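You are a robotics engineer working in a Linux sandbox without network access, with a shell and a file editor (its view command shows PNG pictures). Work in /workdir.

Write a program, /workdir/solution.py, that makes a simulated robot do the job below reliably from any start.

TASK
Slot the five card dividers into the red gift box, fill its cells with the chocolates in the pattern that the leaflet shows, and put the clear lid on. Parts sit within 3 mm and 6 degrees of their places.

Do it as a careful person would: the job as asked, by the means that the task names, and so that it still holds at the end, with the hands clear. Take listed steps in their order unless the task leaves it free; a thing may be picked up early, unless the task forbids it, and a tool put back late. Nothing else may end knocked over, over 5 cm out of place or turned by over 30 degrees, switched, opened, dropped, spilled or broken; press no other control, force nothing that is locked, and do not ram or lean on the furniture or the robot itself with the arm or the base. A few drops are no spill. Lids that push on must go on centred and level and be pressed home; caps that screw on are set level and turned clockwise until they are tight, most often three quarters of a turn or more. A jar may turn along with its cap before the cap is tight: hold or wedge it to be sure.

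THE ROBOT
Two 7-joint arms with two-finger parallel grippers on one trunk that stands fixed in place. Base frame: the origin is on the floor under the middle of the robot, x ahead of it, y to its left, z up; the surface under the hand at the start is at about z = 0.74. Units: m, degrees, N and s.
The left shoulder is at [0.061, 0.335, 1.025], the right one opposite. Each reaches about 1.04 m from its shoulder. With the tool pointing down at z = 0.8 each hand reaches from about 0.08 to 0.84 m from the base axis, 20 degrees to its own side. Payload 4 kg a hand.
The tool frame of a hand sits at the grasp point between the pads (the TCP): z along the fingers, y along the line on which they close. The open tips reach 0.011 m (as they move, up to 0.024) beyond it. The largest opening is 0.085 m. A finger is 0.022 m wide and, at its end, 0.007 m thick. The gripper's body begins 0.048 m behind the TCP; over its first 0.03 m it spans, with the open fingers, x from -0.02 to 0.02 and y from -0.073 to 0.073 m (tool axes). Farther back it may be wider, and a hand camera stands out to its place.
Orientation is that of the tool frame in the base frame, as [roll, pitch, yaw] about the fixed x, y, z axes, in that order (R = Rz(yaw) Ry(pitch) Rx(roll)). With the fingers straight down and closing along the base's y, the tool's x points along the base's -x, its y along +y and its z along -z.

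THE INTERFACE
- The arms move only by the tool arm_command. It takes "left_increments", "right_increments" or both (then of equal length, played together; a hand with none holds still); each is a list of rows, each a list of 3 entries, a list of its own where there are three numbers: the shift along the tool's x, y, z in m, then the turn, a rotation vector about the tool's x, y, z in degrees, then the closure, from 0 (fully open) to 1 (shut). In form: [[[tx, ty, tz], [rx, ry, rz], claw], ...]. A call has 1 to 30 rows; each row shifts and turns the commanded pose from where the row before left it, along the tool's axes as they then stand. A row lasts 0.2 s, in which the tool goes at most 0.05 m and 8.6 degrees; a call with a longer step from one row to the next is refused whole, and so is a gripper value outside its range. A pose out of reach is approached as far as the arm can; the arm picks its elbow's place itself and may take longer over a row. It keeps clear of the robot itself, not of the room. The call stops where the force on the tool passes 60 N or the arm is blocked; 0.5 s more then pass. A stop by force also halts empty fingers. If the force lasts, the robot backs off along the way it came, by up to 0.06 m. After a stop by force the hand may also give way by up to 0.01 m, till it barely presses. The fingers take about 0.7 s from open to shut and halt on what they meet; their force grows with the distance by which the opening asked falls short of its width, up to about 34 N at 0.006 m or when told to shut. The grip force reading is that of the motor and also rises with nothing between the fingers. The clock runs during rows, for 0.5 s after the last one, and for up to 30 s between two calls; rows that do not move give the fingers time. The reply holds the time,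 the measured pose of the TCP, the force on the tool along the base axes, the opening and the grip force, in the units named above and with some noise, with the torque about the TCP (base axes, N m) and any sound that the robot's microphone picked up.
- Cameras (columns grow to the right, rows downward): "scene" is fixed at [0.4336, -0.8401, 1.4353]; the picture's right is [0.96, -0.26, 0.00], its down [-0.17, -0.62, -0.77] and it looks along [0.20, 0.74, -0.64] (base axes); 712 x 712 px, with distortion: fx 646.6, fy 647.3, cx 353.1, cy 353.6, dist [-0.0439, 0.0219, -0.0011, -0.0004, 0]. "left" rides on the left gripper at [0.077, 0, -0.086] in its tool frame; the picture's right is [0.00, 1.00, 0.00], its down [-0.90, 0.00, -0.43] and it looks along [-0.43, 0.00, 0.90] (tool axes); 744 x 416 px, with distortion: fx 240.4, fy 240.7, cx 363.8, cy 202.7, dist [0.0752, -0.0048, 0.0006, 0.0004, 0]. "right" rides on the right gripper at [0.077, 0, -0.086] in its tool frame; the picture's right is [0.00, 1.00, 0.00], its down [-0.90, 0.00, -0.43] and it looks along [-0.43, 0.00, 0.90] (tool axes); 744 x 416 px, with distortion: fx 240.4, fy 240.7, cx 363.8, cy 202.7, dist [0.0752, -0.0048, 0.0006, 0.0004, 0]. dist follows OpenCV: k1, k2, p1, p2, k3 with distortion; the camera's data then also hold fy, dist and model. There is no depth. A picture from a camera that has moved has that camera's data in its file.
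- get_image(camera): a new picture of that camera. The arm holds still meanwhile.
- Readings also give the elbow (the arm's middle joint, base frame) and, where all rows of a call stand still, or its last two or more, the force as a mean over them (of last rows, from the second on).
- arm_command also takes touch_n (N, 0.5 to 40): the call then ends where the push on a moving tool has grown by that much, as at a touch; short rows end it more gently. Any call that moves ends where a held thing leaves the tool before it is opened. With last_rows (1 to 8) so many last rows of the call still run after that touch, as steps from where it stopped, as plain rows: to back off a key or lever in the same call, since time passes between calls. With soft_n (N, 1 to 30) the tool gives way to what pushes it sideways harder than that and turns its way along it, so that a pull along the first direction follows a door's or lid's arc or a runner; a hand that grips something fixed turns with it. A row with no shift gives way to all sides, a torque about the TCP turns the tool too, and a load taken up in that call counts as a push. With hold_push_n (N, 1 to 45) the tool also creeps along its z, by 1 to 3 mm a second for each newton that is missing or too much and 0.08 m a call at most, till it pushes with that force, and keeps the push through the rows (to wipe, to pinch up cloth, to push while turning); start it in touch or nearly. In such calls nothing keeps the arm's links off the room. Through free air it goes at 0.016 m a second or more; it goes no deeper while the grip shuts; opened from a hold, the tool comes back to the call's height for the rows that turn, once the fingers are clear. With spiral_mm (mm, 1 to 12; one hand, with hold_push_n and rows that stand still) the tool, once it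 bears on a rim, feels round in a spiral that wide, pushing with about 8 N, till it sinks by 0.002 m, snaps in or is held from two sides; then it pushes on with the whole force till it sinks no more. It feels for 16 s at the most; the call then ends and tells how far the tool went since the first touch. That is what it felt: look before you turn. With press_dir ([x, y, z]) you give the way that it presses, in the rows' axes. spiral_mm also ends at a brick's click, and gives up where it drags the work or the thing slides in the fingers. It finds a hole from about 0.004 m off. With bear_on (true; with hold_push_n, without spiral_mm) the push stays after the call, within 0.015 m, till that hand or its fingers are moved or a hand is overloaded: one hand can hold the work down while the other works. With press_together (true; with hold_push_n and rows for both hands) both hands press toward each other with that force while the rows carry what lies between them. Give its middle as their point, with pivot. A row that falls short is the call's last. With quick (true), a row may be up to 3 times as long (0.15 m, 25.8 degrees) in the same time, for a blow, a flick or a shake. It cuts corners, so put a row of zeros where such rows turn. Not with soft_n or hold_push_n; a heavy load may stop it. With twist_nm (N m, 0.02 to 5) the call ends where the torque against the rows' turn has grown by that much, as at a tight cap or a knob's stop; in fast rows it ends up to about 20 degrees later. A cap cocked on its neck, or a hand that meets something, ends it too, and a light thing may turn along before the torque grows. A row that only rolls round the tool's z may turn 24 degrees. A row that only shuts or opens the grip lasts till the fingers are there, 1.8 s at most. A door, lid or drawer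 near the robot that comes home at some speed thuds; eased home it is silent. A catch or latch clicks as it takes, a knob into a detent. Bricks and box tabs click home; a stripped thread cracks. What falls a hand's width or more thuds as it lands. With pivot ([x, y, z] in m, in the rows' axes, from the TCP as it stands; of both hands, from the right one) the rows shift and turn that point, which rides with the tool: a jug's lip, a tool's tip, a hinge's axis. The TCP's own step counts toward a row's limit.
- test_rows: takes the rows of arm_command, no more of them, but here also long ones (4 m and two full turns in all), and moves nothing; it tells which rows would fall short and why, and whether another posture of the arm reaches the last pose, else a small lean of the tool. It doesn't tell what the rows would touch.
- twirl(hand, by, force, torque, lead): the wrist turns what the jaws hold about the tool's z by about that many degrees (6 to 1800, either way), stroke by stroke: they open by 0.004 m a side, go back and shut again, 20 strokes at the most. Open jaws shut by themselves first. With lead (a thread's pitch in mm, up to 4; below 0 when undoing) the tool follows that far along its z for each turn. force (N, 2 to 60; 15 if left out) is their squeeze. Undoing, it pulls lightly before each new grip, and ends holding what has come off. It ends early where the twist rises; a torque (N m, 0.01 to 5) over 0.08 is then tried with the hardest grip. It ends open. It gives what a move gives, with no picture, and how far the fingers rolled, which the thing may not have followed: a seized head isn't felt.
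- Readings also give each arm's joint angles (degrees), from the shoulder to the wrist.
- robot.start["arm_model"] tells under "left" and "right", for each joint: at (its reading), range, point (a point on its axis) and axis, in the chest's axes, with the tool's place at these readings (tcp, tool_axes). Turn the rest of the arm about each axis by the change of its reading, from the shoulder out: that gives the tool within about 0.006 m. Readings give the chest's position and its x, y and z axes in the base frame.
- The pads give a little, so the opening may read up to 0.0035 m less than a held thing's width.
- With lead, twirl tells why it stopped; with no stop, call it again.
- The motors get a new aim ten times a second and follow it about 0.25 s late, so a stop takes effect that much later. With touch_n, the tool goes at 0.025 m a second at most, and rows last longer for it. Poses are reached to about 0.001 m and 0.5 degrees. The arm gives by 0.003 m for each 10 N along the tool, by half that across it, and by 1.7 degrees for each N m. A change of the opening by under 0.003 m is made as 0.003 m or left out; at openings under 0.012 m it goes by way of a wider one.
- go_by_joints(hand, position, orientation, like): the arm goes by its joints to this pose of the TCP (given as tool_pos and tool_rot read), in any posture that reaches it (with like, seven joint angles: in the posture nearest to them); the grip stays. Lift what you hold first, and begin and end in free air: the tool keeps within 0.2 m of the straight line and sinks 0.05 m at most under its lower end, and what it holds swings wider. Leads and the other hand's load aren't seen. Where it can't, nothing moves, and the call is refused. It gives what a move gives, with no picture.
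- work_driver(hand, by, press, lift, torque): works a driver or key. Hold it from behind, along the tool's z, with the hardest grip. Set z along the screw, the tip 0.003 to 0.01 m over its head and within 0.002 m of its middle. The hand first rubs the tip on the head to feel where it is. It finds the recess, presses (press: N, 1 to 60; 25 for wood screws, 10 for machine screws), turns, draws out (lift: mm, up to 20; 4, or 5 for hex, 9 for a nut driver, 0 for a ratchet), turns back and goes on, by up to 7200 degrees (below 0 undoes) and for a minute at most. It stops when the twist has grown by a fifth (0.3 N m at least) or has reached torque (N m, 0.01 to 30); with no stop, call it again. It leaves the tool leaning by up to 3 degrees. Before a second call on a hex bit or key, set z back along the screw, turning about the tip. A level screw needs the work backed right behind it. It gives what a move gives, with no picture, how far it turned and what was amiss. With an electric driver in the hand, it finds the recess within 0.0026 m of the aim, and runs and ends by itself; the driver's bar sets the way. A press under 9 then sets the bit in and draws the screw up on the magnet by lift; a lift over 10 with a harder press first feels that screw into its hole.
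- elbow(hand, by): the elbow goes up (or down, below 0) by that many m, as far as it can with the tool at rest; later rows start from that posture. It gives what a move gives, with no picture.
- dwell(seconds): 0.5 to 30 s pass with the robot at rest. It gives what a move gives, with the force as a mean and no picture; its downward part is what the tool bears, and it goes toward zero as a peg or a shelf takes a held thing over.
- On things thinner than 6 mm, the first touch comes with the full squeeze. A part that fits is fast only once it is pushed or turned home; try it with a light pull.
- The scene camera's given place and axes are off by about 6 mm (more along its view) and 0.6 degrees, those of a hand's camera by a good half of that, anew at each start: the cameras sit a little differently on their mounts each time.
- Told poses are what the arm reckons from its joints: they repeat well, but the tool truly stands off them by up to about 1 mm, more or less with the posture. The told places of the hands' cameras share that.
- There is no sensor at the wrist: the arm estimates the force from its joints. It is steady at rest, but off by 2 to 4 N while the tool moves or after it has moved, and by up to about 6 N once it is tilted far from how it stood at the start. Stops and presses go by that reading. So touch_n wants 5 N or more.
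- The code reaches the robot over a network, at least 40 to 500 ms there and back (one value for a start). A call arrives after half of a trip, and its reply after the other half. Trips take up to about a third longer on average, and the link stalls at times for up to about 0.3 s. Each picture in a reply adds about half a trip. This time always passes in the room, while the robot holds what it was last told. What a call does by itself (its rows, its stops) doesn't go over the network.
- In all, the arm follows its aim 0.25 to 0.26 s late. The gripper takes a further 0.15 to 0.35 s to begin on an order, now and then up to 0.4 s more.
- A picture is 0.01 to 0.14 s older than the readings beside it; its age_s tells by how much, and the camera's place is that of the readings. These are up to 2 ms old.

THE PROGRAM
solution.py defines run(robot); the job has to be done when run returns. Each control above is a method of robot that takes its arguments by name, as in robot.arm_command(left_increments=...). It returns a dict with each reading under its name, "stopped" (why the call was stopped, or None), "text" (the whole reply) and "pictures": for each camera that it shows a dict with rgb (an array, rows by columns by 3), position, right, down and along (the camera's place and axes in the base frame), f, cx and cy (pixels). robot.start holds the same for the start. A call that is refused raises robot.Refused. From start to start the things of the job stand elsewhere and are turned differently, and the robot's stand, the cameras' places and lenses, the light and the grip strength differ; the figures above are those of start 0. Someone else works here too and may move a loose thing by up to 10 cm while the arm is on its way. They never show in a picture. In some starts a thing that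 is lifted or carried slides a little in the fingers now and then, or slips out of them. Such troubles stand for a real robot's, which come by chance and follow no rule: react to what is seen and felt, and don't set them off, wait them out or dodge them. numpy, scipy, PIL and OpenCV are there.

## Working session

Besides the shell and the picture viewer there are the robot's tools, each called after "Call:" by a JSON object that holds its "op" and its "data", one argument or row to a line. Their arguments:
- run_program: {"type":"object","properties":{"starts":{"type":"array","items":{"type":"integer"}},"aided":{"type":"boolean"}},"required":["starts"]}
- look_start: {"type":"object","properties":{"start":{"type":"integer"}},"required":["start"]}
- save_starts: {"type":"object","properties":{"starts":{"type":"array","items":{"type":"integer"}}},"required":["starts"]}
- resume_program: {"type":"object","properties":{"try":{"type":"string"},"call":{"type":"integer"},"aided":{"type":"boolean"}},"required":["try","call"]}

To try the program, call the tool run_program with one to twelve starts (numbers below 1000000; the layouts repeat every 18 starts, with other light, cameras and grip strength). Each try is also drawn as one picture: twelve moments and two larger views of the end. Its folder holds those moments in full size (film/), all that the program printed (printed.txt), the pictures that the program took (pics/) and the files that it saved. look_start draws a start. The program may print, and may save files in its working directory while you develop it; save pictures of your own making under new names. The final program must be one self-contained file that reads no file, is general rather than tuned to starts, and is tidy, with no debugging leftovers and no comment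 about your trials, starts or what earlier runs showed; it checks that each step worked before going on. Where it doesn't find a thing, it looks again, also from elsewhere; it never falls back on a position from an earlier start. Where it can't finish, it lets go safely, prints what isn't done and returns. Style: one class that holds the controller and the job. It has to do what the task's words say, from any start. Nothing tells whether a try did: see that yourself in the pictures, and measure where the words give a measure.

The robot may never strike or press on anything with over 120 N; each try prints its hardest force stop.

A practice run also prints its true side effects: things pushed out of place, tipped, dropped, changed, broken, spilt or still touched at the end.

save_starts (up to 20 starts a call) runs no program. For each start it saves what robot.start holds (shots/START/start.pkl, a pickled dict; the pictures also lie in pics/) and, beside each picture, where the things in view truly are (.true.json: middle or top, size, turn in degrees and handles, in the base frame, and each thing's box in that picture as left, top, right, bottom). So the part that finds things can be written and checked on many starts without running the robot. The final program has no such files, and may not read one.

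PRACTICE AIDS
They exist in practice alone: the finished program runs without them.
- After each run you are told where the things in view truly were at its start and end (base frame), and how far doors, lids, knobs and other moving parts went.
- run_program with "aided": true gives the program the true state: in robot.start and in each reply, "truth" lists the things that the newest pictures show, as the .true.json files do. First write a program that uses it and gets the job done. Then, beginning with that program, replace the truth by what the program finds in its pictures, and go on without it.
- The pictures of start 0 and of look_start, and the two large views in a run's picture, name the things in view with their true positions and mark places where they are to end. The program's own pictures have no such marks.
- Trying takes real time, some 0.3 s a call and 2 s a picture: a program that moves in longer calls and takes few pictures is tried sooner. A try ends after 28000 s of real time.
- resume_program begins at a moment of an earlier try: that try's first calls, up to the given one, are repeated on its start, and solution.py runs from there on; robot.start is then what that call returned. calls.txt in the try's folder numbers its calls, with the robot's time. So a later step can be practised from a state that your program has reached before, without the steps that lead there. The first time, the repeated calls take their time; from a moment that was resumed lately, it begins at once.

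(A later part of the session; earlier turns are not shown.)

```bash
cd /workdir; sed -n 860,1290p solution.py
```

```text
        free = np.maximum(free, clear * (likeness(rgb, 'wood') + likeness(rgb, 'marble') * (z > TABLE + SLAB + 0.003)))
        dark = np.maximum(dark, cv2.morphologyEx(np.float32(clear * likeness(rgb, 'dark')), cv2.MORPH_OPEN, disc(5)))
    free = cv2.medianBlur(np.uint8((free > 0.5) & (dark < 0.8)), 3)
    if lid is not None:
        free[beyond(lid, LID_SIZE, points) < 0] = 0
    return (cv2.distanceTransform(free, cv2.DIST_L2, 3) - cv2.distanceTransform(1 - free, cv2.DIST_L2, 3)) * PLAN_STEP


def room_at(room, points):
    return sample(room, ((points[..., :2] - PLAN[0, 0]) / PLAN_STEP).reshape(-1, 1, 2)).reshape(points.shape[:-1])


def crowding(room, leaflet, pose, shape, margin):
    """How far the low parts of a hand come inside the margin round other things, or any into the leaflet."""
    points = shape @ tool_axes(*pose[3:]).T + pose[:3]
    low = points[points[:, 2] < TABLE + CLUTTER]
    along, behind, height = ((points - leaflet.foot[:3]) @ turned(leaflet.foot[3])).T
    into_sheet = (behind - SHEET_LEAN * height + 0.008)[abs(along) < leaflet.half + 0.04]
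    lack = np.maximum(margin - room_at(room, low), 0) if len(low) else np.zeros(1)
    return (lack.max() + lack.mean()) / 2 + 5 * into_sheet.max(initial=0)


# ---------------------------------------------------------------- the job

PATIENCE = 3600    # seconds
HOVER = TABLE + 0.10
PARK = {'left': (0.28, 0.44, 1.02, 200, 0), 'right': (0.28, -0.52, 1.02, -200, 0)}
SURVEY = {'left': [(0.40, 0.15, 1.02, 10, 0), (0.55, 0.08, 1.02, 0, 0), (0.66, 0.28, 1.02, 20, 5)],
          'right': [(0.40, -0.18, 1.02, -10, 0), (0.55, -0.2, 1.02, -15, 0), (0.66, -0.2, 1.0, -15, 10)]}
READING = [(x, y, z, -20, 25) for x, z in ((0.70, 0.95), (0.67, 1.0)) for y in (-0.32, -0.42, -0.2)]
PINCH, WIDE = 0.026, 0.044    # the opening on a chocolate, and on the way down to it
SQUEEZE = 0.022    # the opening asked for: it holds every kind, and dents none
TIPS_UNDER_MIDDLE = {'dark': 0.003, 'pink': 0.004, 'white': 0.005, 'gold': 0.003}
PLAY = 0.003    # between each finger and a chocolate that they straddle
MEETING = {'left': (0.6, -0.08, 0.93), 'right': (0.6, 0.08, 0.93)}    # where this hand passes a divider on


class GiftBoxJob:
    """Drives one arm at a time through the job, and looks before and after every step."""

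    def __init__(self, robot):
        self.robot = robot
        self.reading = robot.start
        self.hand = 'right'
        self.claw = {hand: 0.0 for hand in SIDE}
        self.mount = {}
        self.surveys = {}
        self.tried = []    # places that have been dealt with since the surveys were made
        self.box = self.leaflet = None
        self.rest = None    # where the last divider or the lid was taken from
        self.lost_at = None    # where a thing last left the fingers
        self.seated = []
        self.pushes = [0] * len(CELLS)
        self.to_do = ['the dividers', 'the chocolates', 'the lid']

    # ------------------------------------------------------------ moving

    def command(self, rows, **options):
        """Plays the rows on the working hand; tells why they were stopped, if they were."""
        for first in range(0, len(rows), 30):
            self.reading = self.robot.arm_command(**{self.hand + '_increments': rows[first:first + 30]}, **options)
            if 'held thing' in (self.reading['stopped'] or ''):
                self.lost_at = self.read('tool_pos')
            if self.reading['stopped']:
                break
        return self.reading['stopped']

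    def read(self, name):
        return np.array(self.reading[f'{self.hand}_{name}'])

    def axes(self):
        return Rotation.from_euler('xyz', self.read('tool_rot'), degrees=True).as_matrix()

    def pose(self):
        place, axes = self.read('tool_pos'), self.axes()
        roll = self.read('joint angles')[[4, 6]].sum()
        wound = yaw_of(place - SHOULDER[self.hand]) + SIDE[self.hand] * (180 - roll)
        yaw = wound + wrap(yaw_of(axes[:, 1]) - 90 - wound)
        return np.array([*place, yaw, np.degrees(np.arctan2(-axes[2, 0], -axes[2, 2]))])

    def move(self, goal, step=0.045):
        """Goes straight to the goal, also when a slip of the held thing ends a call on the way."""
        for _ in range(3):
            stop = self.command(way_rows(self.hand, self.pose(), self.axes(), goal, self.claw[self.hand], step))
            if not stop:
                return
            if 'held thing' not in stop:
                raise RuntimeError('the arm met something on its way')

    def shift(self, by, step=0.045, **options):
        """Moves by this much in the base frame, without turning."""
        count = int(np.linalg.norm(by) / step) + 1
        row = [(np.array(by) @ self.axes() / count).tolist(), [0, 0, 0], self.claw[self.hand]]
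        return self.command([row] * count, **options)

    def rise(self):
        for _ in range(3):
            if self.pose()[2] > HOVER - 0.012 or not self.shift(UP * (HOVER - self.pose()[2]), step=0.02):
                return

    def by_joints(self, place, orientation, like):
        """Goes to a pose in the posture nearest to these joint angles; false if the arm cannot."""
        with suppress(self.robot.Refused):
            self.reading = self.robot.go_by_joints(hand=self.hand, position=list(place), like=np.float64(like).tolist(),
                                                   orientation=np.float64(orientation).tolist())
            return not self.reading['stopped']
        return False

    def untwist(self):
        """Brings a flipped wrist or a wound-up shoulder, high above the table, back to its usual posture."""
        self.by_joints([0.45, 0.25 * SIDE[self.hand], 1.0], [180, 0, 0], [0, 35, 0, 90, 0, 55, 0])

    def travel(self, goal):
        """Goes to the goal by way of a height at which nothing is in the way."""
        joints = self.read('joint angles')
        twisted = abs(joints[0]) > 100 or joints[1] < -25 or joints[5] < 0
        if twisted and abs(goal[4]) < 25 and self.pose()[2] > HOVER - 0.015:
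            self.move(np.array([0.45, 0.05 * SIDE[self.hand], 1.0, self.pose()[3], 0]))
            self.untwist()
        if np.linalg.norm((goal - self.pose())[:2]) > 0.012 or np.abs(goal - self.pose())[3:].max() > 12:
            self.rise()
            if abs(goal - self.pose())[3] > 25:    # a hand that leans far is brought up before it turns
                for end in (self.pose(), goal):
                    if USUAL_TILT < abs(end[4]) < 70:
                        self.move(raised(np.append(end[:4], 25 * np.sign(end[4])), HOVER))
            self.move(raised(goal, HOVER))
            if goal[2] >= HOVER:
                return
        self.move(goal)

    def reach_over(self, pose, height):
        """Goes to this height over a pose, as exactly as may be; false if the arm does not get there."""
        goal = raised(pose, pose[2] + height)
        for _ in range(4):
            miss = abs(goal - self.pose())
            if miss[:2].max() < 0.00055 and miss[2] < 0.003 and miss[3:].max() < 0.35:
                return True
            self.travel(goal)
        miss = abs(goal - self.pose())
        return miss[:3].max() < 0.004 and miss[3:].max() < 3

    def lower(self, z, force=6, step=0.004):
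        """Goes down to z; true if a touch stops the hand first. An early touch has to be felt twice."""
        for _ in range(2):
            stop = self.shift(UP * (z - self.pose()[2]), step=step, touch_n=force)
            if self.pose()[2] < z + 0.005:
                break
        return bool(stop)

    def jaws(self, opening):
        claw = float(np.clip(1 - opening / FULL_OPENING, 0, 1))
        if claw != self.claw[self.hand]:
            self.claw[self.hand] = claw
            self.command([[[0, 0, 0], [0, 0, 0], claw]])

    def holds(self, width):
        squeezing = self.read('opening') > FULL_OPENING * (1 - self.claw[self.hand]) + 0.001
        return squeezing and max(width - 0.006, width / 2) < self.read('opening') < min(width + 0.008, 1.9 * width)

    def park(self):
        self.travel(np.array(PARK[self.hand], float))

    def use(self, hand):
        """Makes this the working hand, with the other out of its way and its camera calibrated."""
        if hand != self.hand:
            self.park()
            self.hand = hand
        if hand not in self.mount:
            self.calibrate()

    # ------------------------------------------------------------ looking

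    def look(self, pose=None):
        if self.reading['t'] > self.robot.start['t'] + PATIENCE:
            raise RuntimeError('too many attempts came to nothing')
        if pose is not None:
            self.travel(np.array(pose, float))
        picture = self.robot.get_image(camera=self.hand)['pictures'][self.hand]
        return make_view(picture, self.read('tool_pos'), self.axes(), self.read('opening'),
                         self.mount.get(self.hand, np.zeros(6)))

    def survey(self, offset=0.0):
        """Takes new pictures of the working hand's side of the table."""
        self.surveys[self.hand] = [self.look(np.add(pose, [offset, offset, 0, 0, 0])) for pose in SURVEY[self.hand]]
        self.tried = [place for place in self.tried if place[1] * SIDE[self.hand] < -0.1]
        return self.surveys[self.hand]

    def overview(self):
        return [view for views in self.surveys.values() for view in views]

    def search(self, spot, side, hint):
        """Yields the hint, then what spot(views, fresh) finds; surveys anew, from elsewhere, when that runs out."""
        if hint is not None:
            yield hint
        for hand, offset in ((None, 0), (side, 0.02), (OTHER[side], 0.02), (side, -0.05)):
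            if hand:
                self.use(hand)
                self.jaws(FULL_OPENING)
                self.survey(offset)
            for place in spot(self.overview(), hand is not None):
                known = any(np.linalg.norm(place[:2] - old[:2]) < 0.016 for old in self.tried)
                if not (known or self.leaflet and behind_sheet(self.leaflet, place[:3])):
                    self.tried.append(place[:3])
                    yield place

    def calibrate(self):
        """Finds the box, and from three views of it how the working hand's camera sits on its mount."""
        for offset in (0.0, 0.03, -0.05, 0.0):
            box = rough_box(self.survey(offset))
            box = self.box if box is None else box
            if box is None:
                continue
            bearing = yaw_of(box[:3] - SHOULDER[self.hand])
            yaws = bearing + SIDE[self.hand] * np.array([30, 105, 180])
            views = [self.look([*(box[:3] + 0.03 * heading(yaw) + 0.11 * UP), yaw, 0]) for yaw in yaws]
            box, mount = fit_mount(views, box)
            if box is not None:
                self.mount[self.hand] = mount
                self.keep_box(box)
                for view in self.surveys[self.hand]:
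                    set_mount(view, mount)
                return
        raise RuntimeError('the box was not found')

    def keep_box(self, box):
        if self.box is not None:
            box[3] = self.box[3] + wrap(box[3] - self.box[3], 180)
        self.box = box

    def see_box(self, view):
        """Brings the box's pose up to date; false if it took more than this picture to find it."""
        box = fit_box(view, self.box)
        if box is not None:
            self.keep_box(box)
            return True
        for offset in (None, 0.0, 0.04):
            box = rough_box([view] if offset is None else self.survey(offset))
            if box is not None:
                view = self.look(np.array([*box[:2], HOVER, *self.view_of(box[:3])[3:]]))
                box = fit_box(view, box, (20, 12, 6, 3, 2))
            if box is not None:
                self.keep_box(box)
                return False
        raise RuntimeError('the box was lost from sight')

    def approach(self, pose):
        """Stops just above a pose over the box; gives it trued to the box as seen from there, or None."""
        before = self.box
        self.travel(raised(pose, pose[2] + 0.025))
        if not self.see_box(self.look()):
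            return None
        error = in_box(self.box, (pose[:3] - before[:3]) @ turned(before[3])) - pose[:3]
        pose = pose + [*error[:2], 0, 0, 0]
        return pose if np.linalg.norm(error) < 0.008 and self.reach_over(pose, 0.025) else None

    def stance(self, point, hand=None):
        """The most upright way to put the fingertips at a point, turning the hand as little as may be."""
        hand = hand or self.hand
        now = self.pose()[3] if hand == self.hand else PARK[hand][3]
        for tilt in sorted(range(-35, 26, 5), key=abs):
            poses = [reachable(hand, hand_pose(point, now + turn, tilt, PINCH)) for turn in range(0, 360, 15)]
            if poses := [pose for pose in poses if pose is not None]:
                return min(poses, key=lambda pose: abs(pose[3] - now))
        return None

    def view_of(self, point):
        """A pose that has the camera about straight over a point."""
        pose = self.stance(point)
        yaw, tilt = self.pose()[3:] if pose is None else pose[3:]
        camera = tool_axes(yaw, tilt) @ [0.077, 0, -0.086]
        return np.array([*(point - camera * np.clip(1 + tilt / 30, 0, 1))[:2], HOVER, yaw, tilt])

    def read_pattern(self):
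        self.use('right')
        self.jaws(FULL_OPENING)
        readings = [read_leaflet(view) for view in self.surveys['right']]
        for pose in READING:
            self.leaflet = read_leaflet(self.look(pose))
            if self.leaflet and any(other and other.pattern == self.leaflet.pattern for other in readings):
                return
            readings.append(self.leaflet)
        raise RuntimeError('the leaflet could not be read')

    # ------------------------------------------------------------ dividers and lid

    def slot_pose(self, bar, slot):
        x, y, yaw = slot
        return np.append(in_box(self.box, [x, y, bar.seat]), self.box[3] + yaw)

    def bar_grip(self, bar, pose, slot, hands=tuple(SIDE)):
        """The hand and pose that can take a bar from where it stands to its slot with the least lean."""
        goal, grips = self.slot_pose(bar, slot), []
        for hand, tilt, turn in product(hands, range(-36, 31, 3), range(0, 360, 15 if bar is RIBBON else 180)):
            down = UP * (bar.bite - corner_drop(tilt) * (1 if bar is RIBBON else 0.6))
            pick = reachable(hand, hand_pose(pose[:3] - down, pose[3] + turn, tilt, bar.jaws[1]))
            if pick is None:
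                continue
            for flip in (0, 180):
                put = reachable(hand, hand_pose(goal[:3] - down, goal[3] + turn + flip, tilt, bar.jaws[1]))
                if put is not None:
                    cost = abs(tilt) + 8 * (hand != self.hand) + abs(wrap(turn, 90)) / 10 + abs(put[3] - pick[3]) / 100
                    grips.append((cost, hand, pick))
        return min(grips, key=lambda grip: grip[0])[1:] if grips else (None, None)

    def take_bar(self, bar, slot, hint):
        """Finds a bar and grips it; gives the hand's pose in the bar's frame, or None."""
        def spot(views, _):
            return [pose for pose in rough_bars(views, bar) if bar is RIBBON or beyond(self.box, BOX_OUTSIDE, pose) > 0]

        for pose in self.search(spot, 'left', hint):
            for reach in (0.012, 0.005, 0.005, 0.005):
                hand, grip = self.bar_grip(bar, pose, slot)
                if hand is None:
                    break
                self.use(hand)
                self.jaws(FULL_OPENING)
                view = self.look(backed(grip, bar.stand_off))
                seen = trace_bar(view, bar, pose, reach)
                if not seen or seen.whole and abs(seen.excess) > 0.027:
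                    break
                if seen.whole and abs(seen.excess) > 0.007:    # it is higher or lower than was thought
                    seen.pose[:3] += (view.eye - seen.pose[:3]) * seen.excess / (bar.length + seen.excess)
                moved, pose = np.linalg.norm((seen.pose - pose)[:3]), seen.pose
                if moved < 0.004 and (hold := self.grip_bar(bar, pose, slot, bar.jaws[0])) is not None:
                    self.rest = pose
                    return hold
        return None

    def grip_bar(self, bar, pose, slot, opening):
        """Closes on the bar at this pose; gives the hand's pose in the bar's frame, or None."""
        grip = self.bar_grip(bar, pose, slot, [self.hand])[1]
        if grip is None:
            return None
        self.jaws(opening)
        if self.reach_over(grip, 0.025) and self.lower(grip[2]):
            self.shift(UP * 0.002)
        if self.pose()[2] < grip[2] + 0.005:
            self.jaws(0)
            if self.holds(bar.jaws[1]):
                return np.append((self.pose()[:3] - pose[:3]) @ turned(pose[3]), self.pose()[3:] - [pose[3], 0])
            self.jaws(opening)
        self.shift(UP * 0.06)
        return None

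    def without_seated(self, views):
        """The pictures, with the dividers that are in their slots left out."""
        for view, (bar, slot) in product(views, self.seated):
            corners = product((-bar.length / 2, bar.length / 2), (-0.003, 0.003), (-bar.depth, 0.001))
            hide(view, in_box(self.slot_pose(bar, slot), list(corners)))
        return views

    def take_stray(self, bar, slot, offset):
        """Picks up a divider that has fallen; gives the hand's pose in its frame, or None."""
        self.jaws(FULL_OPENING)
        for pose in rough_strays(self.without_seated(self.survey(offset)), bar, self.lost_at):
            hand, over = self.bar_grip(bar, pose, slot)
            if hand is None:
                continue
            self.use(hand)
            self.jaws(FULL_OPENING)
            views = [self.look(backed(over, 0.085) + [*(side * heading(over[3] + 90)), 0, 0])
                     for side in (0.06, 0, -0.06)]
            card = fit_stray(self.without_seated(views), bar, pose)
            if card:
                self.lost_at = card.middle
                return (self.take_by_faces if abs(card.top[2]) > 0.6 else self.take_by_edges)(bar, slot, card)
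        return None

    def take_by_faces(self, bar, slot, card):
        """Grips a divider that stands askew; the fingers right it, but its slope stays."""
        upper, slope = card.top * np.sign(card.top[2]), np.degrees(np.arcsin(card.along[2]))
        for along in np.array([0, 0.36, -0.36]) * bar.length:
            place = card.middle + along * card.along + upper * [0.25, 0.25, 0.5] * bar.depth
            opening = bar.jaws[0] + np.linalg.norm(upper[:2]) * bar.depth
            hold = self.grip_bar(bar, np.append(place, yaw_of(card.along)), slot, opening)
            if hold is None:
                continue
            if card.top[2] < 0:    # it is upside down, and is tipped over to be taken by its edges
                self.jaws(bar.jaws[0])
                self.shift(0.016 * self.axes()[:, 1], step=0.004, touch_n=6)
                return None
            hold[:3] = Rotation.from_euler('y', slope, degrees=True).apply(hold[:3])
            hold += [along, 0, -bar.depth * (1 - upper[2]), 0, -slope * heading(hold[3])[0]]
            return hold
        return None

    def pinch(self, bar, grip, width):
        """Closes on the edges of a flat divider; true if the ground kept the fingertips from going round them."""
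        self.jaws(bar.depth + 0.008)
        touched = self.reach_over(grip, 0.03) and self.lower(grip[2], step=0.002)
        shallow = touched or self.pose()[2] > grip[2] + 0.0015
        if self.pose()[2] < grip[2] + 0.008 + corner_drop(grip[4]):
            if shallow:    # the fingertips have to bear on the ground, or they climb on the card
                self.shift(-0.003 * UP)
            self.jaws(width + 0.002)
            self.jaws(width - 0.0018)
        if not self.holds(width):
            self.jaws(bar.depth + 0.008)
        return shallow

    def take_by_edges(self, bar, slot, card):
        """Grips a divider that lies flat by its edges, near an end, and passes it to the other hand."""
        arm, width, grips = bar.length / 2 - 0.014, bar.depth * np.linalg.norm(card.top[:2]), []
        for hand, way in product(SIDE, (card.along, -card.along)):
            tips = card.middle - way * arm - UP * (0.005 + abs(card.top[2]) * bar.depth / 2)
            poses = [reachable(hand, hand_pose(tips, yaw_of(way), tilt, width))
                     for tilt in sorted(range(-30, 31, 3), key=abs)]
            if self.bar_grip(bar, np.array([*MEETING[hand], 50 * SIDE[hand]]), slot, [OTHER[hand]])[0]:
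                grips += [(hand, pose) for pose in poses if pose is not None][:1]
        for hand, grip in sorted(grips, key=lambda grip: abs(grip[1][4]) + 8 * (grip[0] != self.hand)):
            self.use(hand)
            shallow = self.pinch(bar, grip, width)
            if not self.holds(width):
                continue
            on_rack = hand_pose(np.array([-arm - 0.012, 0, -0.009]), 0, grip[4], width)
            rest = self.carry_pose(self.rest, on_rack) if shallow and self.rest is not None else None
            if rest is not None:    # its end stands out over the rack, where the fingertips can go round it
                self.lost_at, side = self.rest, np.sign(card.top @ heading(grip[3] + 90))
                self.put_back(bar, on_rack)
                card = SimpleNamespace(middle=self.rest[:3] - 0.012 * heading(rest[3]) - 0.009 * UP,
                                       along=heading(rest[3]), top=side * heading(rest[3] + 90))
                self.pinch(bar, rest - [0, 0, 0.005, 0, 0], bar.depth)
            return self.hand_over(bar, slot, card) if self.holds(width) else None
        return None

    def hand_over(self, bar, slot, card):
        """Holds the divider that is gripped by its edges out upright, and takes it with the other hand."""
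        giver, pick, hold = self.hand, self.pose(), None
        middle, along, top = np.array([card.middle - pick[:3], card.along, card.top]) @ self.axes()
        bearing, roll = yaw_of(MEETING[giver] - SHOULDER[giver]), 90 * np.sign(top[1])
        self.travel(reachable(giver, np.array([0.45, 0.05 * SIDE[giver], 1.0, bearing - roll, 0])))
```

```bash
cd /workdir; sed -n 1290,1742p solution.py
```

```text
        self.travel(reachable(giver, np.array([0.45, 0.05 * SIDE[giver], 1.0, bearing - roll, 0])))
        posture = [-bearing * SIDE[giver], 59, 0, 119, 0, -88, -roll * SIDE[giver]]
        if self.by_joints(MEETING[giver], [roll, 0, bearing + roll], posture) and self.holds(bar.depth):
            place = self.read('tool_pos') + self.axes() @ middle + UP * bar.depth / 2
            pose, self.hand = np.append(place, yaw_of(self.axes() @ along)), OTHER[giver]
            hold = self.grip_bar(bar, pose, slot, 0.03)
            self.hand = giver
            if hold is not None:
                self.jaws(0.035)
                self.shift(-0.04 * heading(bearing))
            self.hand = OTHER[giver]
            self.shift(0.25 * heading(90 * SIDE[self.hand]))
            self.hand = giver
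        self.untwist()
        if hold is not None:
            self.use(OTHER[giver])
        elif self.holds(bar.depth) and self.reach_over(pick, 0.025):
            self.lower(pick[2])
            self.jaws(bar.depth + 0.008)
        return hold

    def carry_pose(self, goal, hold):
        """The hand's pose that has the held bar at the goal, either way round; None if out of reach."""
        poses = [reachable(self.hand, np.array([*in_box(end, hold[:3]), end[3] + hold[3], hold[4]]), 0.012)
                 for end in (goal, goal + [0, 0, 0, 180])]
        now = self.pose()[3]
        return min((pose for pose in poses if pose is not None), key=lambda pose: abs(pose[3] - now), default=None)

    def line_up(self, bar, slot, hold, nudge):
        """Brings the held bar just over its slot; gives the hand's height when it is home, or None."""
        for looks in range(7):
            goal = self.slot_pose(bar, slot)
            home = self.carry_pose(np.append(in_box(goal, nudge), goal[3]), hold)
            if home is None:
                return None
            miss = abs(raised(home, home[2] + 0.03) - self.pose())
            if not (self.reach_over(home, 0.03) and self.holds(bar.jaws[1])):
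                return None
            if looks and miss[:3].max() < 0.0025 and miss[3] < 1.5:
                return home[2]
            view, hand = self.look(), self.pose()
            frame = np.append(hand[:3] - turned(hand[3] - hold[3]) @ hold[:3], hand[3] - hold[3])
            seen = trace_bar(view, bar, frame, 0.006, slide=0.02)
            if seen:
                hold[:3], hold[3] = (hand[:3] - seen.pose[:3]) @ turned(seen.pose[3]), hand[3] - seen.pose[3]
            self.see_box(view)
        return None

    def slot_in(self, bar, slot, hold):
        """Lowers the held bar into its slot and lets it go there; false if it will not go in."""
        for aside in (0, 0.0012, -0.0012):
            home = self.line_up(bar, slot, hold, (0, aside, 0))
            if home is None:
                return False
            for slide in (0, 0.002, -0.004):    # an end that has come down on the rim is eased off it
                if slide:
                    self.shift(UP * 0.006)
                    self.shift(slide * heading(self.slot_pose(bar, slot)[3]), step=0.002)
                self.lower(home + bar.stop)
                if self.pose()[2] < home + max(0.0065, bar.stop + 0.0015):
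                    if bar is RIBBON:
                        self.lower(home - 0.01, 15, step=0.001)
                    self.jaws(bar.jaws[0])
                    return True
            self.rise()
        return False

    def press_home(self, bar, slot):
        """Pushes a divider down to its seat with shut fingers; false if it stays high."""
        yaw, tilt = self.pose()[3:]
        pose = hand_pose(self.slot_pose(bar, slot)[:3] + UP * (0.0015 + corner_drop(tilt)), yaw, tilt, 0)
        self.shift(UP * 0.022)
        self.jaws(0)
        if self.reach_over(pose, 0.022):
            self.lower(pose[2])
        return self.pose()[2] < pose[2] + 0.002

    def put_back(self, bar, hold):
        rest = None if self.rest is None else self.carry_pose(self.rest, hold)
        if rest is None or not self.reach_over(rest, 0.03):
            raise RuntimeError(f'the {bar.name} could be neither fitted nor put back')
        self.lower(rest[2] - 0.003)
        self.jaws(max(bar.jaws[0], self.read('opening') + 0.008))
        self.rise()

    def bar_in_place(self, bar, slot):
        """Looks at a slot from above; gives whether its bar sits well, and where a bar is seen there."""
        self.rise()
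        self.jaws(FULL_OPENING)
        view = self.look()
        if bar is not RIBBON and not self.see_box(view):    # a lid that is on hides the box's outline
            view = self.look(raised(self.stance(self.slot_pose(bar, slot)[:3]), HOVER))
        goal = self.slot_pose(bar, slot)
        seen = trace_bar(view, bar, goal, 0.008)
        if seen is None:
            return False, None
        miss = abs(seen.pose - goal) / (2 if bar is RIBBON else 1)    # the box may slide with the pressed lid
        return miss[:2].max() < 0.0035 and miss[3] < 3 and seen.excess < 0.007, seen.pose

    def fit_bar(self, bar, slot):
        """Takes a bar and puts it into its slot, until it is seen to sit there."""
        hint = self.lost_at = None
        for attempt in range(12):
            self.rise()
            if self.lost_at is None or bar is RIBBON or attempt == 6:
                hold = self.take_bar(bar, slot, hint)
            else:
                hold = self.take_stray(bar, slot, 0.02 * (attempt % 3 - 1))
            hint = None
            if hold is None:
                self.lost_at = self.box if self.lost_at is None else self.lost_at
                continue
            self.lost_at = self.slot_pose(bar, slot)
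            placed = self.slot_in(bar, slot, hold)
            if not placed and self.holds(bar.jaws[1]):
                self.put_back(bar, hold)
                hint = self.lost_at = self.rest
                continue
            down = placed and (bar is RIBBON or self.press_home(bar, slot))
            sits, hint = self.bar_in_place(bar, slot)
            if sits and down:
                self.seated.append((bar, slot))
                return
            if hint is not None:
                self.lost_at = hint
        raise RuntimeError(f'the {bar.name} could not be fitted')

    def side_views(self):
        """Two pictures of the box that show the one and the other face of the short dividers."""
        bar, slot = SLOTS[2]
        for _ in range(3):
            hand, grip = self.bar_grip(bar, self.slot_pose(bar, slot), slot)
            if hand is None:
                break
            self.use(hand)
            self.jaws(FULL_OPENING)
            over = backed(grip, 0.065)
            views = [self.look([*in_box(over, [0.02, side, 0]), *over[3:]]) for side in (0.11, -0.11)]
            if all(map(self.see_box, views)):
                return views
        raise RuntimeError('the dividers in the box could not be seen')

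    def worst_lean(self):
        """Of the short divider that leans most: its lean, the pose to stand it up in, and its slot."""
        views, found = self.side_views(), []
        for bar, slot in SLOTS[2:]:
            pose = self.slot_pose(bar, slot)
            *edges, weights = np.transpose([top_and_foot(view, bar, pose) for view in views])
            top, foot = np.average(edges, axis=1, weights=weights)
            in_notch = np.append(in_box(pose, [0, 0.75 * top + 0.25 * foot, 0]), pose[3])
            found.append((np.degrees(abs(top - foot) / bar.depth), in_notch, slot))
        return max(found, key=lambda one: one[0])

    def straighten(self):
        """Lifts the short dividers that lean in their notches a little, and sets them down upright."""
        for attempt in range(10):
            lean, pose, slot = self.worst_lean()
            if lean < 3.7 + 0.4 * attempt:
                return
            if self.grip_bar(SHORT, pose, slot, SHORT.jaws[0]) is not None:
                z = self.pose()[2]
                self.shift(UP * 0.004, step=0.002)
                self.lower(z + 0.0005, step=0.002)
                self.jaws(SHORT.jaws[0])
            self.rise()
        raise RuntimeError('the dividers would not stand upright')

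    # ------------------------------------------------------------ chocolates

    def lid(self):
        poses = [pose for pose in rough_bars(self.overview(), RIBBON)
                 if beyond(self.box, BOX_FLANGE, pose) > 0.03 and not behind_sheet(self.leaflet, pose[:3])]
        return poses[0] if poses else None

    def hand_for(self, *points):
        """The hand that gets to all these points with the least lean."""
        def cost(hand):
            poses = [self.stance(point, hand) for point in points]
            leans = [60 if pose is None else abs(pose[4]) for pose in poses]
            return max(leans) + 40 * (poses[0] is None) + 8 * (hand != self.hand)
        return min(SIDE, key=cost)

    def off_cells(self, point):
        return np.linalg.norm((in_box(self.box, CELLS) - point)[:, :2], axis=1).min() > 0.009

    def examine(self, kind, point):
        """The chocolate at about this point, from three close pictures; None if there is none."""
        pose = self.stance(point)
        if pose is None:
            return None
        self.jaws(FULL_OPENING)
        views = [self.look(self.view_of(point))]
        pose = backed(pose, HOVER - pose[2])
        views += [self.look(pose + [*(side * heading(pose[3] + 90)), 0, 0]) for side in (0.045, -0.045)]
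        chocolate = fit_chocolate(views, kind, point)
        chocolate.views = views
        height = chocolate.middle[2] - TABLE
        perched = height > (0.024 if self.off_cells(chocolate.middle) else 0.031)
        loose = perched or beyond(self.box, BOX_OUTSIDE, chocolate.middle) > 0.005
        return chocolate if loose and height < 0.044 and is_chocolate(views[0], chocolate) else None

    def find_chocolate(self, kind, cell, hint):
        def spot(views, fresh):
            lid, found = self.lid(), rough_chocolates(views)
            looks = [kind, 'dark'] if kind == 'white' else [kind]    # an upturned truffle shows its brown cup
            places = [one.middle for look in looks for one in found if one.kind == look and -0.52 < one.middle[1] < 0.46
                      and self.off_cells(one.middle)
                      and not (look == 'pink' and lid is not None and beyond(lid, LID_SIZE, one.middle) < 0)]
            on_box = [place for place in places if fresh and beyond(self.box, BOX_OUTSIDE, place) < 0.003]
            return [place for place in places if beyond(self.box, BOX_OUTSIDE, place) >= 0.003] + on_box

        for point in self.search(spot, 'right', hint):
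            self.use(self.hand_for(point, cell))
            if chocolate := self.examine(kind, point):
                return chocolate
        raise LookupError(f'no more {kind} chocolates were found')

    def over_cell(self, cell, tilt, held):
        """The pose from which a chocolate, held at this point of the tool, drops into the cell."""
        now, poses = self.pose()[3], []
        for turn in range(0, 360, 15):
            axes = tool_axes(self.box[3] + turn, tilt)
            z = TABLE + BOX_RIM + 0.0012 - tip_reach(PINCH) * axes[2, 2] + corner_drop(tilt)
            pose = reachable(self.hand, np.array([*(cell - axes @ held)[:2], z, self.box[3] + turn, tilt]))
            if pose is not None:
                poses.append((abs(wrap(turn - 45, 90)) + abs(pose[3] - now) / 12, pose))
        return min(poses, key=lambda found: found[0])[1] if poses else None

    def chocolate_grip(self, chocolate, cell):
        """The pose to take a chocolate in, and the tilt to set it down in if it cannot go straight to its cell."""
        middle, axis, now = chocolate.middle, chocolate.axis, self.pose()[3]
        under = TIPS_UNDER_MIDDLE[chocolate.kind]
        room = room_plan(chocolate.views, middle[2] - under, self.lid())
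        leans, grips = np.degrees(np.arccos(np.clip(axis[2], -1, 1))), []
        for tilt in range(-35, 26, 5) if leans < 20 else range(-60, 31, 5):
            direct = leans < 20 and abs(tilt) <= 20 and self.over_cell(cell, tilt, UP * 0.02) is not None
            for yaw in yaw_of(axis) + np.arange(0, 360, 10):
                axes = tool_axes(yaw, tilt)
                pose = reachable(self.hand, hand_pose(middle + under * axes[:, 2], yaw, tilt, PINCH))
                if pose is None:
                    continue
                put = np.clip(tilt + np.degrees(np.arctan2(axis @ heading(yaw), axis[2])), -62, 30)
                lean = np.degrees(np.arccos(np.clip((tool_axes(yaw, put) @ axes.T @ axis)[2], -1, 1)))
                if lean > max(35, leans - 60):    # it would not come to stand, nor roll over
                    put, lean = tilt, max(leans, 90)
                cost = abs(tilt) / 10 if direct else 2.5 + (abs(tilt) + abs(put)) / 100 + lean / 20
                cost += 10 * ramp(abs(axis @ axes[:, 1]), 0.3, 0.6)
                cost += 800 * crowding(room, self.leaflet, pose, hand_shape(WIDE), 0.005) + abs(pose[3] - now) / 300
                grips.append((cost, pose, None if direct else put))
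        return min(grips, key=lambda grip: grip[0])[1:] if grips else (None, None)

    def lift(self, chocolate, opening):
        """Lifts a gripped chocolate; gives the place of its middle in the tool's frame, or None."""
        held = (chocolate.middle - self.pose()[:3]) @ self.axes() * [1, 0, 1]
        if not self.holds(PINCH):
            self.jaws(opening)
        self.rise()
        return held if self.holds(PINCH) else None

    def take_chocolate(self, chocolate, grip):
        self.jaws(WIDE)
        if self.reach_over(grip, 0.03) and self.lower(grip[2]):
            self.shift(UP * 0.002)
        if self.pose()[2] < grip[2] + 0.011:
            self.jaws(SQUEEZE)
        return self.lift(chocolate, WIDE)

    def set_down(self, held, tilt, cell):
        """Puts the held chocolate on a free spot from which it is easy to get to its cell."""
        room = room_plan(self.overview(), TABLE + 0.005, self.lid())
        spots = np.dstack([PLAN, np.full(room.shape, TABLE + MIDDLE)])[::12, ::12].reshape(-1, 3)
        spots = spots[(room_at(room, spots) > 0.045) & (beyond(self.box, BOX_FLANGE, spots) > 0.05)]
        bringer, now, shape = self.hand_for(cell), self.pose(), hand_shape(WIDE)
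        spots = spots[abs(np.linalg.norm((spots - SHOULDER[bringer])[:, :2], axis=1) - 0.5) < 0.17]
        spots = sorted(spots, key=lambda spot: np.linalg.norm(spot - now[:3]) + np.linalg.norm(spot - cell))
        for lean, spot in product((tilt, tilt / 2), spots):
            poses = [reachable(self.hand, np.array([*(spot - tool_axes(yaw, lean) @ held), yaw, lean]))
                     for yaw in range(0, 360, 20)]
            poses = [pose for pose in poses if pose is not None and not crowding(room, self.leaflet, pose, shape, 0.02)]
            if not poses:
                continue
            pose = min(poses, key=lambda pose: abs(pose[3] - now[3]))
            view = self.look(backed(pose, 0.09))
            if not self.holds(PINCH):
                return None
            rgb, clear = colours_at(view, spot + lattice(0.024, 0.003, LEVEL)[:, None])
            if np.sum(clear * (likeness(rgb, 'wood') < 0.5)) < 25 and self.reach_over(pose, 0.025):
                if self.lower(pose[2] - 0.006):
                    self.shift(UP * 0.001)
                self.jaws(WIDE)
                self.rise()
                return spot
        raise RuntimeError('there is no free spot to set a chocolate down on')

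    def drop_in(self, index, held):
        """Lets the held chocolate go just over its cell, unless something is in the way there."""
        for _ in range(4):
            pose = self.over_cell(in_box(self.box, CELLS[index]), round(self.pose()[4] / 5) * 5, held)
            if pose is None or not self.holds(PINCH):
                return
            pose = self.approach(pose)
            if pose is not None and self.holds(PINCH):
                if self.lower(pose[2]):
                    self.shift(UP * 0.0015)
                if self.pose()[2] < pose[2] + 0.004:
                    self.jaws(self.read('opening') + 0.0025)
                    self.jaws(PINCH + 0.007)
                self.rise()
                return

    def bring(self, index, hint):
        """Brings a chocolate to an empty cell; gives where it is if it got only part of the way."""
        cell = in_box(self.box, CELLS[index])
        for _ in range(8):
            chocolate = self.find_chocolate(self.leaflet.pattern[index], cell, hint)
            grip, put = self.chocolate_grip(chocolate, cell)
            held = None if grip is None else self.take_chocolate(chocolate, grip)
            hint = chocolate.middle if grip is not None and hint is None else None
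            if held is not None and put is not None:
                hint = self.set_down(held, put, cell)
            elif held is not None:
                self.drop_in(index, held)
                return self.set_down(held, grip[4], cell) if self.holds(PINCH) else None
        return hint

    def crown_pose(self, point, across, opening):
        """Picks the hand and pose to have the fingertips just clear of the box about a point, closing along a yaw."""
        span, now, found = opening / 2 + 0.009, self.pose()[3], []
        corners = in_box(np.append(point, across), list(product((-span, span), (-0.012, 0.012), [0])))
        floor = BOX_RIM if beyond(self.box, BOX_INSIDE, corners).max() > 0 else LONG.seat
        for hand, tilt, turn in product(SIDE, range(-30, 26, 3), (90, -90)):
            tips = np.append(point[:2], TABLE + floor + 0.0013 + corner_drop(tilt))
            pose = reachable(hand, hand_pose(tips, across + turn, tilt, opening))
            if pose is not None:
                found.append((abs(tilt) + (abs(pose[3] - now) / 100 if hand == self.hand else 10), hand, pose))
        _, hand, pose = min(found, key=lambda one: one[0], default=(0, self.hand, None))
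        self.use(hand)
        return pose

    def centre(self, chocolate, cell, extra):
        """Straddles the top of a chocolate and pushes it to the middle of its cell, without a squeeze."""
        way = (cell - chocolate.middle) * [1, 1, 0]
        opening = 2 * (girth(chocolate.kind, BOX_RIM - BOX_FLOOR) + PLAY)
        pose = self.crown_pose(chocolate.middle, yaw_of(way), opening)
        self.jaws(opening)
        if pose is not None and (pose := self.approach(pose)) is not None and not self.lower(pose[2]):
            if abs(self.pose()[2] - pose[2]) > 0.0006:
                self.lower(pose[2])
            gap = self.read('opening')
            tips = self.pose()[:3] + tip_reach(gap) * self.axes()[:, 2]
            slack = gap / 2 - girth(chocolate.kind, tips[2] - TABLE - BOX_FLOOR)
            end = pose[:3] + way + (slack + extra) * unit(way)
            for _ in range(2):
                if (end - self.pose()[:3]) @ unit(way) > 0.0006:
                    self.shift((end - self.pose()[:3]) * [1, 1, 0], step=0.002)
        self.rise()

    def take_out(self, chocolate, cell, turn):
        """Lifts a chocolate out of a cell, gripped as low as the dividers allow; gives where it was set down."""
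        way, loose = heading(self.box[3] + turn), 2 * RADIUS
        point = chocolate.middle + way * ((cell - chocolate.middle) @ way)
        grip = self.crown_pose(point, self.box[3] + turn, loose)
        self.jaws(WIDE)
        if grip is None or not self.reach_over(grip, 0.03):
            return None
        self.lower(grip[2])
        self.jaws(loose)
        for inward in (way, -way):    # the finger at the box's rim has to get inside it
            if beyond(self.box, BOX_INSIDE, cell - 0.03 * inward) > 0:
                self.shift(0.005 * inward, step=0.002)
        self.lower(hand_pose(UP * (TABLE + LONG.seat - 0.001 + corner_drop(grip[4])), *grip[3:], loose)[2])
        self.jaws(SQUEEZE)
        if not self.holds(PINCH):    # a dome is narrower up there
            self.jaws(SQUEEZE - 0.0032)
        held = self.lift(chocolate, loose)
        return None if held is None else self.set_down(held, grip[4], cell)

    def look_into(self, index):
        """The middle of a cell's floor, and the chocolate that is seen in it."""
        self.jaws(FULL_OPENING)
        for _ in range(4):
            cell = in_box(self.box, CELLS[index])
            view = self.look(self.view_of(cell))
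            if self.see_box(view) and np.linalg.norm(in_box(self.box, CELLS[index]) - cell) < 0.015:
                cell = in_box(self.box, CELLS[index])
                return cell, cell_content(view, cell)
        raise RuntimeError('the cells could not be seen')

    def fill_cell(self, index):
        """Works on a cell till its chocolate stands in the middle of it; true if it did so already."""
        kind, hint, pushed, extra = self.leaflet.pattern[index], None, np.zeros(3), 0.0
        for steps in range(12):
            cell, content = self.look_into(index)
            off = None if content is None else (content.middle - cell) * [1, 1, 0]
            if content is None or content.kind is None and steps % 3 == 2:    # twice there was nothing to take out
                hint = self.bring(index, hint)
            elif content.kind != kind or not content.upright:
                spot = self.take_out(content, cell, 90 * steps)
                hint = None if content.upright else spot
            elif np.linalg.norm(off) > 0.002 + 0.0001 * self.pushes[index] + 0.0004 * (steps == 0):
                extra, pushed = np.clip(extra - 0.6 * off @ pushed, -0.0025, 0.0025), -unit(off)
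                self.pushes[index] += 1
                self.centre(content, cell, extra)
            else:
                return steps == 0
        return False

    def fill_box(self):
        """Goes through the cells until a whole round finds nothing left to do."""
        order = sorted(range(len(CELLS)), key=lambda index: list(BODY).index(self.leaflet.pattern[index]))
        for _ in range(6):
            done, trouble = 0, 'the chocolates would not stay in their places'
            for index in order:
                try:
                    done += self.fill_cell(index)
                except LookupError as missing:    # it may turn up in a wrong cell
                    trouble = str(missing)
            if done == len(CELLS):
                return
        raise RuntimeError(trouble)

    # ------------------------------------------------------------ the whole

    def work(self):
        self.use('left')
        for bar, slot in SLOTS:
            self.fit_bar(bar, slot)
        self.straighten()
        self.to_do.remove('the dividers')
        self.read_pattern()
        self.fill_box()
        self.to_do.remove('the chocolates')
        self.fit_bar(RIBBON, (0, 0, 90))
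        self.to_do.remove('the lid')
        self.park()

    def let_go(self):
        """Lowers whatever the working hand holds till it rests, opens, and goes clear."""
        if self.holds(float(self.read('opening'))):
            self.lower(TABLE + 0.026)
            self.jaws(self.read('opening') + 0.01)
        self.rise()
        self.park()


def run(robot):
    job = GiftBoxJob(robot)
    try:
        job.work()
    except (RuntimeError, robot.Refused) as trouble:
        print(f"Not done: {', '.join(job.to_do) or 'moving the hand clear'}, because {trouble}.")
        with suppress(RuntimeError, robot.Refused):
            job.let_go()
```

```bash
cd /workdir; ls runs/054_start3005 runs/056_start4009; sed -n 15,28p runs/056_start4009/calls.txt | cut -c1-260; grep -c -i "held thing" runs/056_start4009/calls.txt; cat runs/056_start4009/printed.txt | head -20; cat dev/build.py; cat dev/rep4.py
```

```text
runs/054_start3005:
calls.txt
film
film.png
pics
printed.txt
solution.py

runs/056_start4009:
calls.txt
film
film.png
log.pkl
notes.txt
pics
printed.txt
solution.py
15 26.3 s get_image
16 28.5 s arm_command
17 29.7 s arm_command
18 31.9 s arm_command
19 33.5 s arm_command
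20 35.0 s arm_command
21 37.0 s arm_command
22 38.1 s arm_command
23 39.2 s arm_command
24 40.2 s arm_command
25 41.4 s arm_command
26 43.2 s arm_command
27 43.6 s get_image
28 46.3 s arm_command
0
import glob,sys,re
src='\n\n\n'.join(open(f).read().strip('\n') for f in sorted(glob.glob('/workdir/src/*.py')))+'\n'
if 'final' in sys.argv:
    src=''.join(l for l in src.splitlines(True) if not l.lstrip().startswith('note(') and '#DEV' not in l)
else:
    src+=open('/workdir/dev/debug_tail.py').read()
    r=''
    if 'resume' in sys.argv:
        import pickle,numpy as np
        run,n,code=sys.argv[sys.argv.index('resume')+1:][:3]; L=[e for e in pickle.load(open('/workdir/runs/'+run+'/log.pkl','rb')) if e['n']<=int(n)]
        P=[e for e in L if e['kind']=='pic']; M={e['cam']:e['mount'].tolist() for e in P if e['mount'] is not None}
        r='job.mount={k:np.array(v) for k,v in %r.items()}\njob.box=np.array(%r)\njob.hand=%r\n'%(M,P[-1]['box'].tolist(),P[-1]['cam'])
        r+='job.reading=job.robot.arm_command(**{job.hand+"_increments":[[[0,0,0],[0,0,0],0.0]]})\n' if 'hold' not in sys.argv else ''
        r+=code.replace(';;','\n')
    if 'code' in sys.argv: r=open(sys.argv[sys.argv.index('code')+1]).read()
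    src+='\nRESUME=%r\n'%r
open('/workdir/solution.py','w').write(src); compile(src,'s','exec'); print(len(src.splitlines()),'lines')
"""One line a run."""
import sys,pickle,numpy as np,glob
for run in sorted(sum([glob.glob('/workdir/runs/'+r+'*') for r in sys.argv[1:]],[])):
    L=pickle.load(open(run+'/log.pkl','rb')); out=[]; final={}; rel=False; lid=None; pushes=0; no=0
    for e in L:
        if e['kind']!='note': continue
        a=e['args']; k=a[0]; n=e['n']
        if k=='STOPPED': out.append('%d:%s'%(n,'SLIP' if 'held' in a[1] else a[1][:80]))
        if k=='TEXT' and not any('TEXT' in o for o in out): out.append('%d:TEXT %s'%(n,a[1][:70]))
        if k in('REFUSED','NOTFOUND','stray','edges','meeting'): out.append('%d:%s'%(n,k))
        if k=='FAILED': out.append('%d:FAILED %s'%(n,a[1].splitlines()[-1]))
        if k=='after':
            if a[1]=='lid': lid=a[2] is not None and np.round([*a[2][:2],a[2][3],a[4]]).astype(int).tolist()
            elif a[2] is not None and (np.abs(a[2]).max()>2.5 or a[4]>6): out.append('%d:after%s'%(n,np.round([*a[2],a[4]]).tolist()))
        if k=='pressed' and abs(a[2])>1.6: out.append('%d:pressed%.1f'%(n,a[2]))
        if k=='seat' and abs(a[2]-(0 if a[1]=='lid' else 7))>(1.5 if a[1]=='lid' else 4): out.append('%d:seat%s%.0f'%(n,a[1][:2],a[2]))
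        if k=='bite' and a[2]<1: out.append('%d:miss%s'%(n,a[1][:2]))
        if k=='gripped' and not 23.5<a[1]<28.5: out.append('%d:G%.0f'%(n,a[1]))
        if k=='touch' and a[1]>4: out.append('%d:touch%.0f'%(n,a[1]))
        if k=='release': rel=True
        if k=='pushed': pushes+=1
        if k=='cell':
            ok=a[3] and a[3][0]==a[2] and a[3][1]
            if (a[3] is not None or rel) and not ok: out.append('%d:c%d%s=%s'%(n,a[1],a[2][0],a[3] and str(a[3][0])[0]+'~'*(not a[3][1])))
            if ok: final[a[1]]=np.linalg.norm(a[4])
            rel=False
    s=' '.join(out); print(run.split('start')[-1],'cells',len(final),'worst %.1f'%max(final.values(),default=0),'push',pushes,'lid',lid,'|',s if len(s)<700 else s[:550]+' ... '+s[-120:])
```

```bash
cd /workdir; grep -n "held thing" -B3 -A5 src/h_job.py | sed -n 1,30p; tail -14 src/h_job.py; cat dev/debug_tail.py
```

```text
37-        """Plays the rows on the working hand; tells why they were stopped, if they were."""
38-        for first in range(0, len(rows), 30):
39-            self.reading = self.robot.arm_command(**{self.hand + '_increments': rows[first:first + 30]}, **options)
40:            if 'held thing' in (self.reading['stopped'] or ''):
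41-                self.lost_at = self.read('tool_pos')
42-            if self.reading['stopped']:
43-                break
44-        return self.reading['stopped']
45-
--
57-        return np.array([*place, yaw, np.degrees(np.arctan2(-axes[2, 0], -axes[2, 2]))])
58-
59-    def move(self, goal, step=0.045):
60:        """Goes straight to the goal, also when a slip of the held thing ends a call on the way."""
61-        for _ in range(3):
62-            stop = self.command(way_rows(self.hand, self.pose(), self.axes(), goal, self.claw[self.hand], step))
63-            if not stop:
64-                return
65:            if 'held thing' not in stop:
66-                raise RuntimeError('the arm met something on its way')
67-
68-    def shift(self, by, step=0.045, **options):
69-        """Moves by this much in the base frame, without turning."""
70-        count = int(np.linalg.norm(by) / step) + 1
            self.lower(TABLE + 0.026)
            self.jaws(self.read('opening') + 0.01)
        self.rise()
        self.park()


def run(robot):
    job = GiftBoxJob(robot)
    try:
        job.work()
    except (RuntimeError, robot.Refused) as trouble:
        print(f"Not done: {', '.join(job.to_do) or 'moving the hand clear'}, because {trouble}.")
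        with suppress(RuntimeError, robot.Refused):
            job.let_go()


# ================================================================ development only
import pickle, time, traceback
LOG = []
class Tap:
    def __init__(s, robot):
        s.r = robot; s.start = robot.start; s.Refused = robot.Refused; s.n = 0; s.last = robot.start
    def slim(s, d): return {k: v for k, v in d.items() if k not in ('pictures', 'text', 'arm_model')}
    def inject(s, kw):
        import sys
        j = JOB[0]; key = j.hand + '_increments'; rows = kw[key]
        names = []; f = sys._getframe(1)
        while f: names.append(f.f_code.co_name); f = f.f_back
        if not INJECT or 'touch_n' in kw or not any(n in names for n in INJECT['within']) or not j.holds(float(j.read('opening'))): return None
        if not INJECT['width'][0] < j.read('opening') < INJECT['width'][1]: return None
        if not hasattr(s, 'rng'): s.rng = np.random.default_rng(int(abs(s.start['left_tool_pos'][0]) * 1e6)); s.fuse = {}
        k = INJECT['key'](j)
        if k not in s.fuse: s.fuse[k] = s.rng.uniform(*INJECT['fuse']) if s.rng.random() < INJECT['p'] or k in INJECT.get('always', []) else 1e9
        for i, row in enumerate(rows):
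            s.fuse[k] -= np.linalg.norm(row[0])
            if s.fuse[k] < 0:
                s.fuse[k] = 1e9; claw = row[2]; wide = max(0.0, min(claw - 0.2, 0.8))
                rows = rows[:max(i - 1, 0)] + [[a, b, wide] for a, b, _ in rows[max(i - 1, 0):i + 2]] + [[[0, 0, 0], [0, 0, 0], wide]] * 3 + [[[0, 0, 0], [0, 0, 0], claw]] * 4
                if len(rows) > 30: s.r.arm_command(**{key: rows[:-20]}); s.n += 1; rows = rows[-20:]
                r = dict(s.r.arm_command(**{key: rows})); r['stopped'] = 'INJECTED: the held thing left the tool'
                return r
    def arm_command(s, **kw):
        r = s.inject(kw) or s.r.arm_command(**kw); s.n += 1; s.last = r
        LOG.append(dict(n=s.n, kind='arm', opts={k: v for k, v in kw.items() if 'incr' not in k}, reading=s.slim(r)))
        if r['stopped'] and 'changed by as much' not in r['stopped']: note('STOPPED', r['stopped'][:200])
        for line in r['text'].splitlines():
            if 'sound' in line.lower() or 'heard' in line.lower() or 'short' in line.lower(): note('TEXT', line[:160])
        return r
    def go_by_joints(s, **kw):
        try: r = s.r.go_by_joints(**kw)
        except s.Refused as e: note('REFUSED', str(e)[:300]); raise
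        s.n += 1; s.last = r
        LOG.append(dict(n=s.n, kind='arm', opts=kw, reading=s.slim(r))); note('JOINTS', r['stopped'], np.array(r[kw['hand'] + '_joint angles']), r['t'])
        return r
    def get_image(s, camera):
        r = s.r.get_image(camera=camera); s.n += 1
        import sys
        f = sys._getframe(2)
        LOG.append(dict(n=s.n, kind='pic', cam=camera, tag=f.f_code.co_name, truth=r.get('truth'), last=s.slim(s.last), mount=JOB[0].mount.get(camera), box=None if JOB[0].box is None else JOB[0].box.copy(),
                        **{k: v for k, v in r['pictures'][camera].items() if k != 'rgb'}))
        return r
JOB = []
INJECT = None
def note(*a):
    np.set_printoptions(suppress=True, linewidth=200)
    f = lambda x: (np.round(x, 3 if np.abs(x).min() < 1 and np.abs(x).max() < 1.5 else 1).tolist() if isinstance(x, (np.ndarray, float)) else x)
    line = ' '.join(str(f(x)) for x in a); n = JOB[0].robot.n
    LOG.append(dict(n=n, kind='note', args=a, line=line))
    with open('notes.txt', 'a') as o: o.write('%d %s\n' % (n, line))
def run(robot):
    JOB.append(GiftBoxJob(Tap(robot)))
    try:
        if RESUME: globals()['job'] = JOB[0]; exec(RESUME, globals())
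        else: JOB[0].work()
    except Exception as e:
        note('FAILED', traceback.format_exc()); print('FAILED', repr(e))
    finally:
        note('END t=%.0f cpu=%.0f' % (JOB[0].reading['t'], time.process_time()))
        pickle.dump(LOG, open('log.pkl', 'wb'))
```

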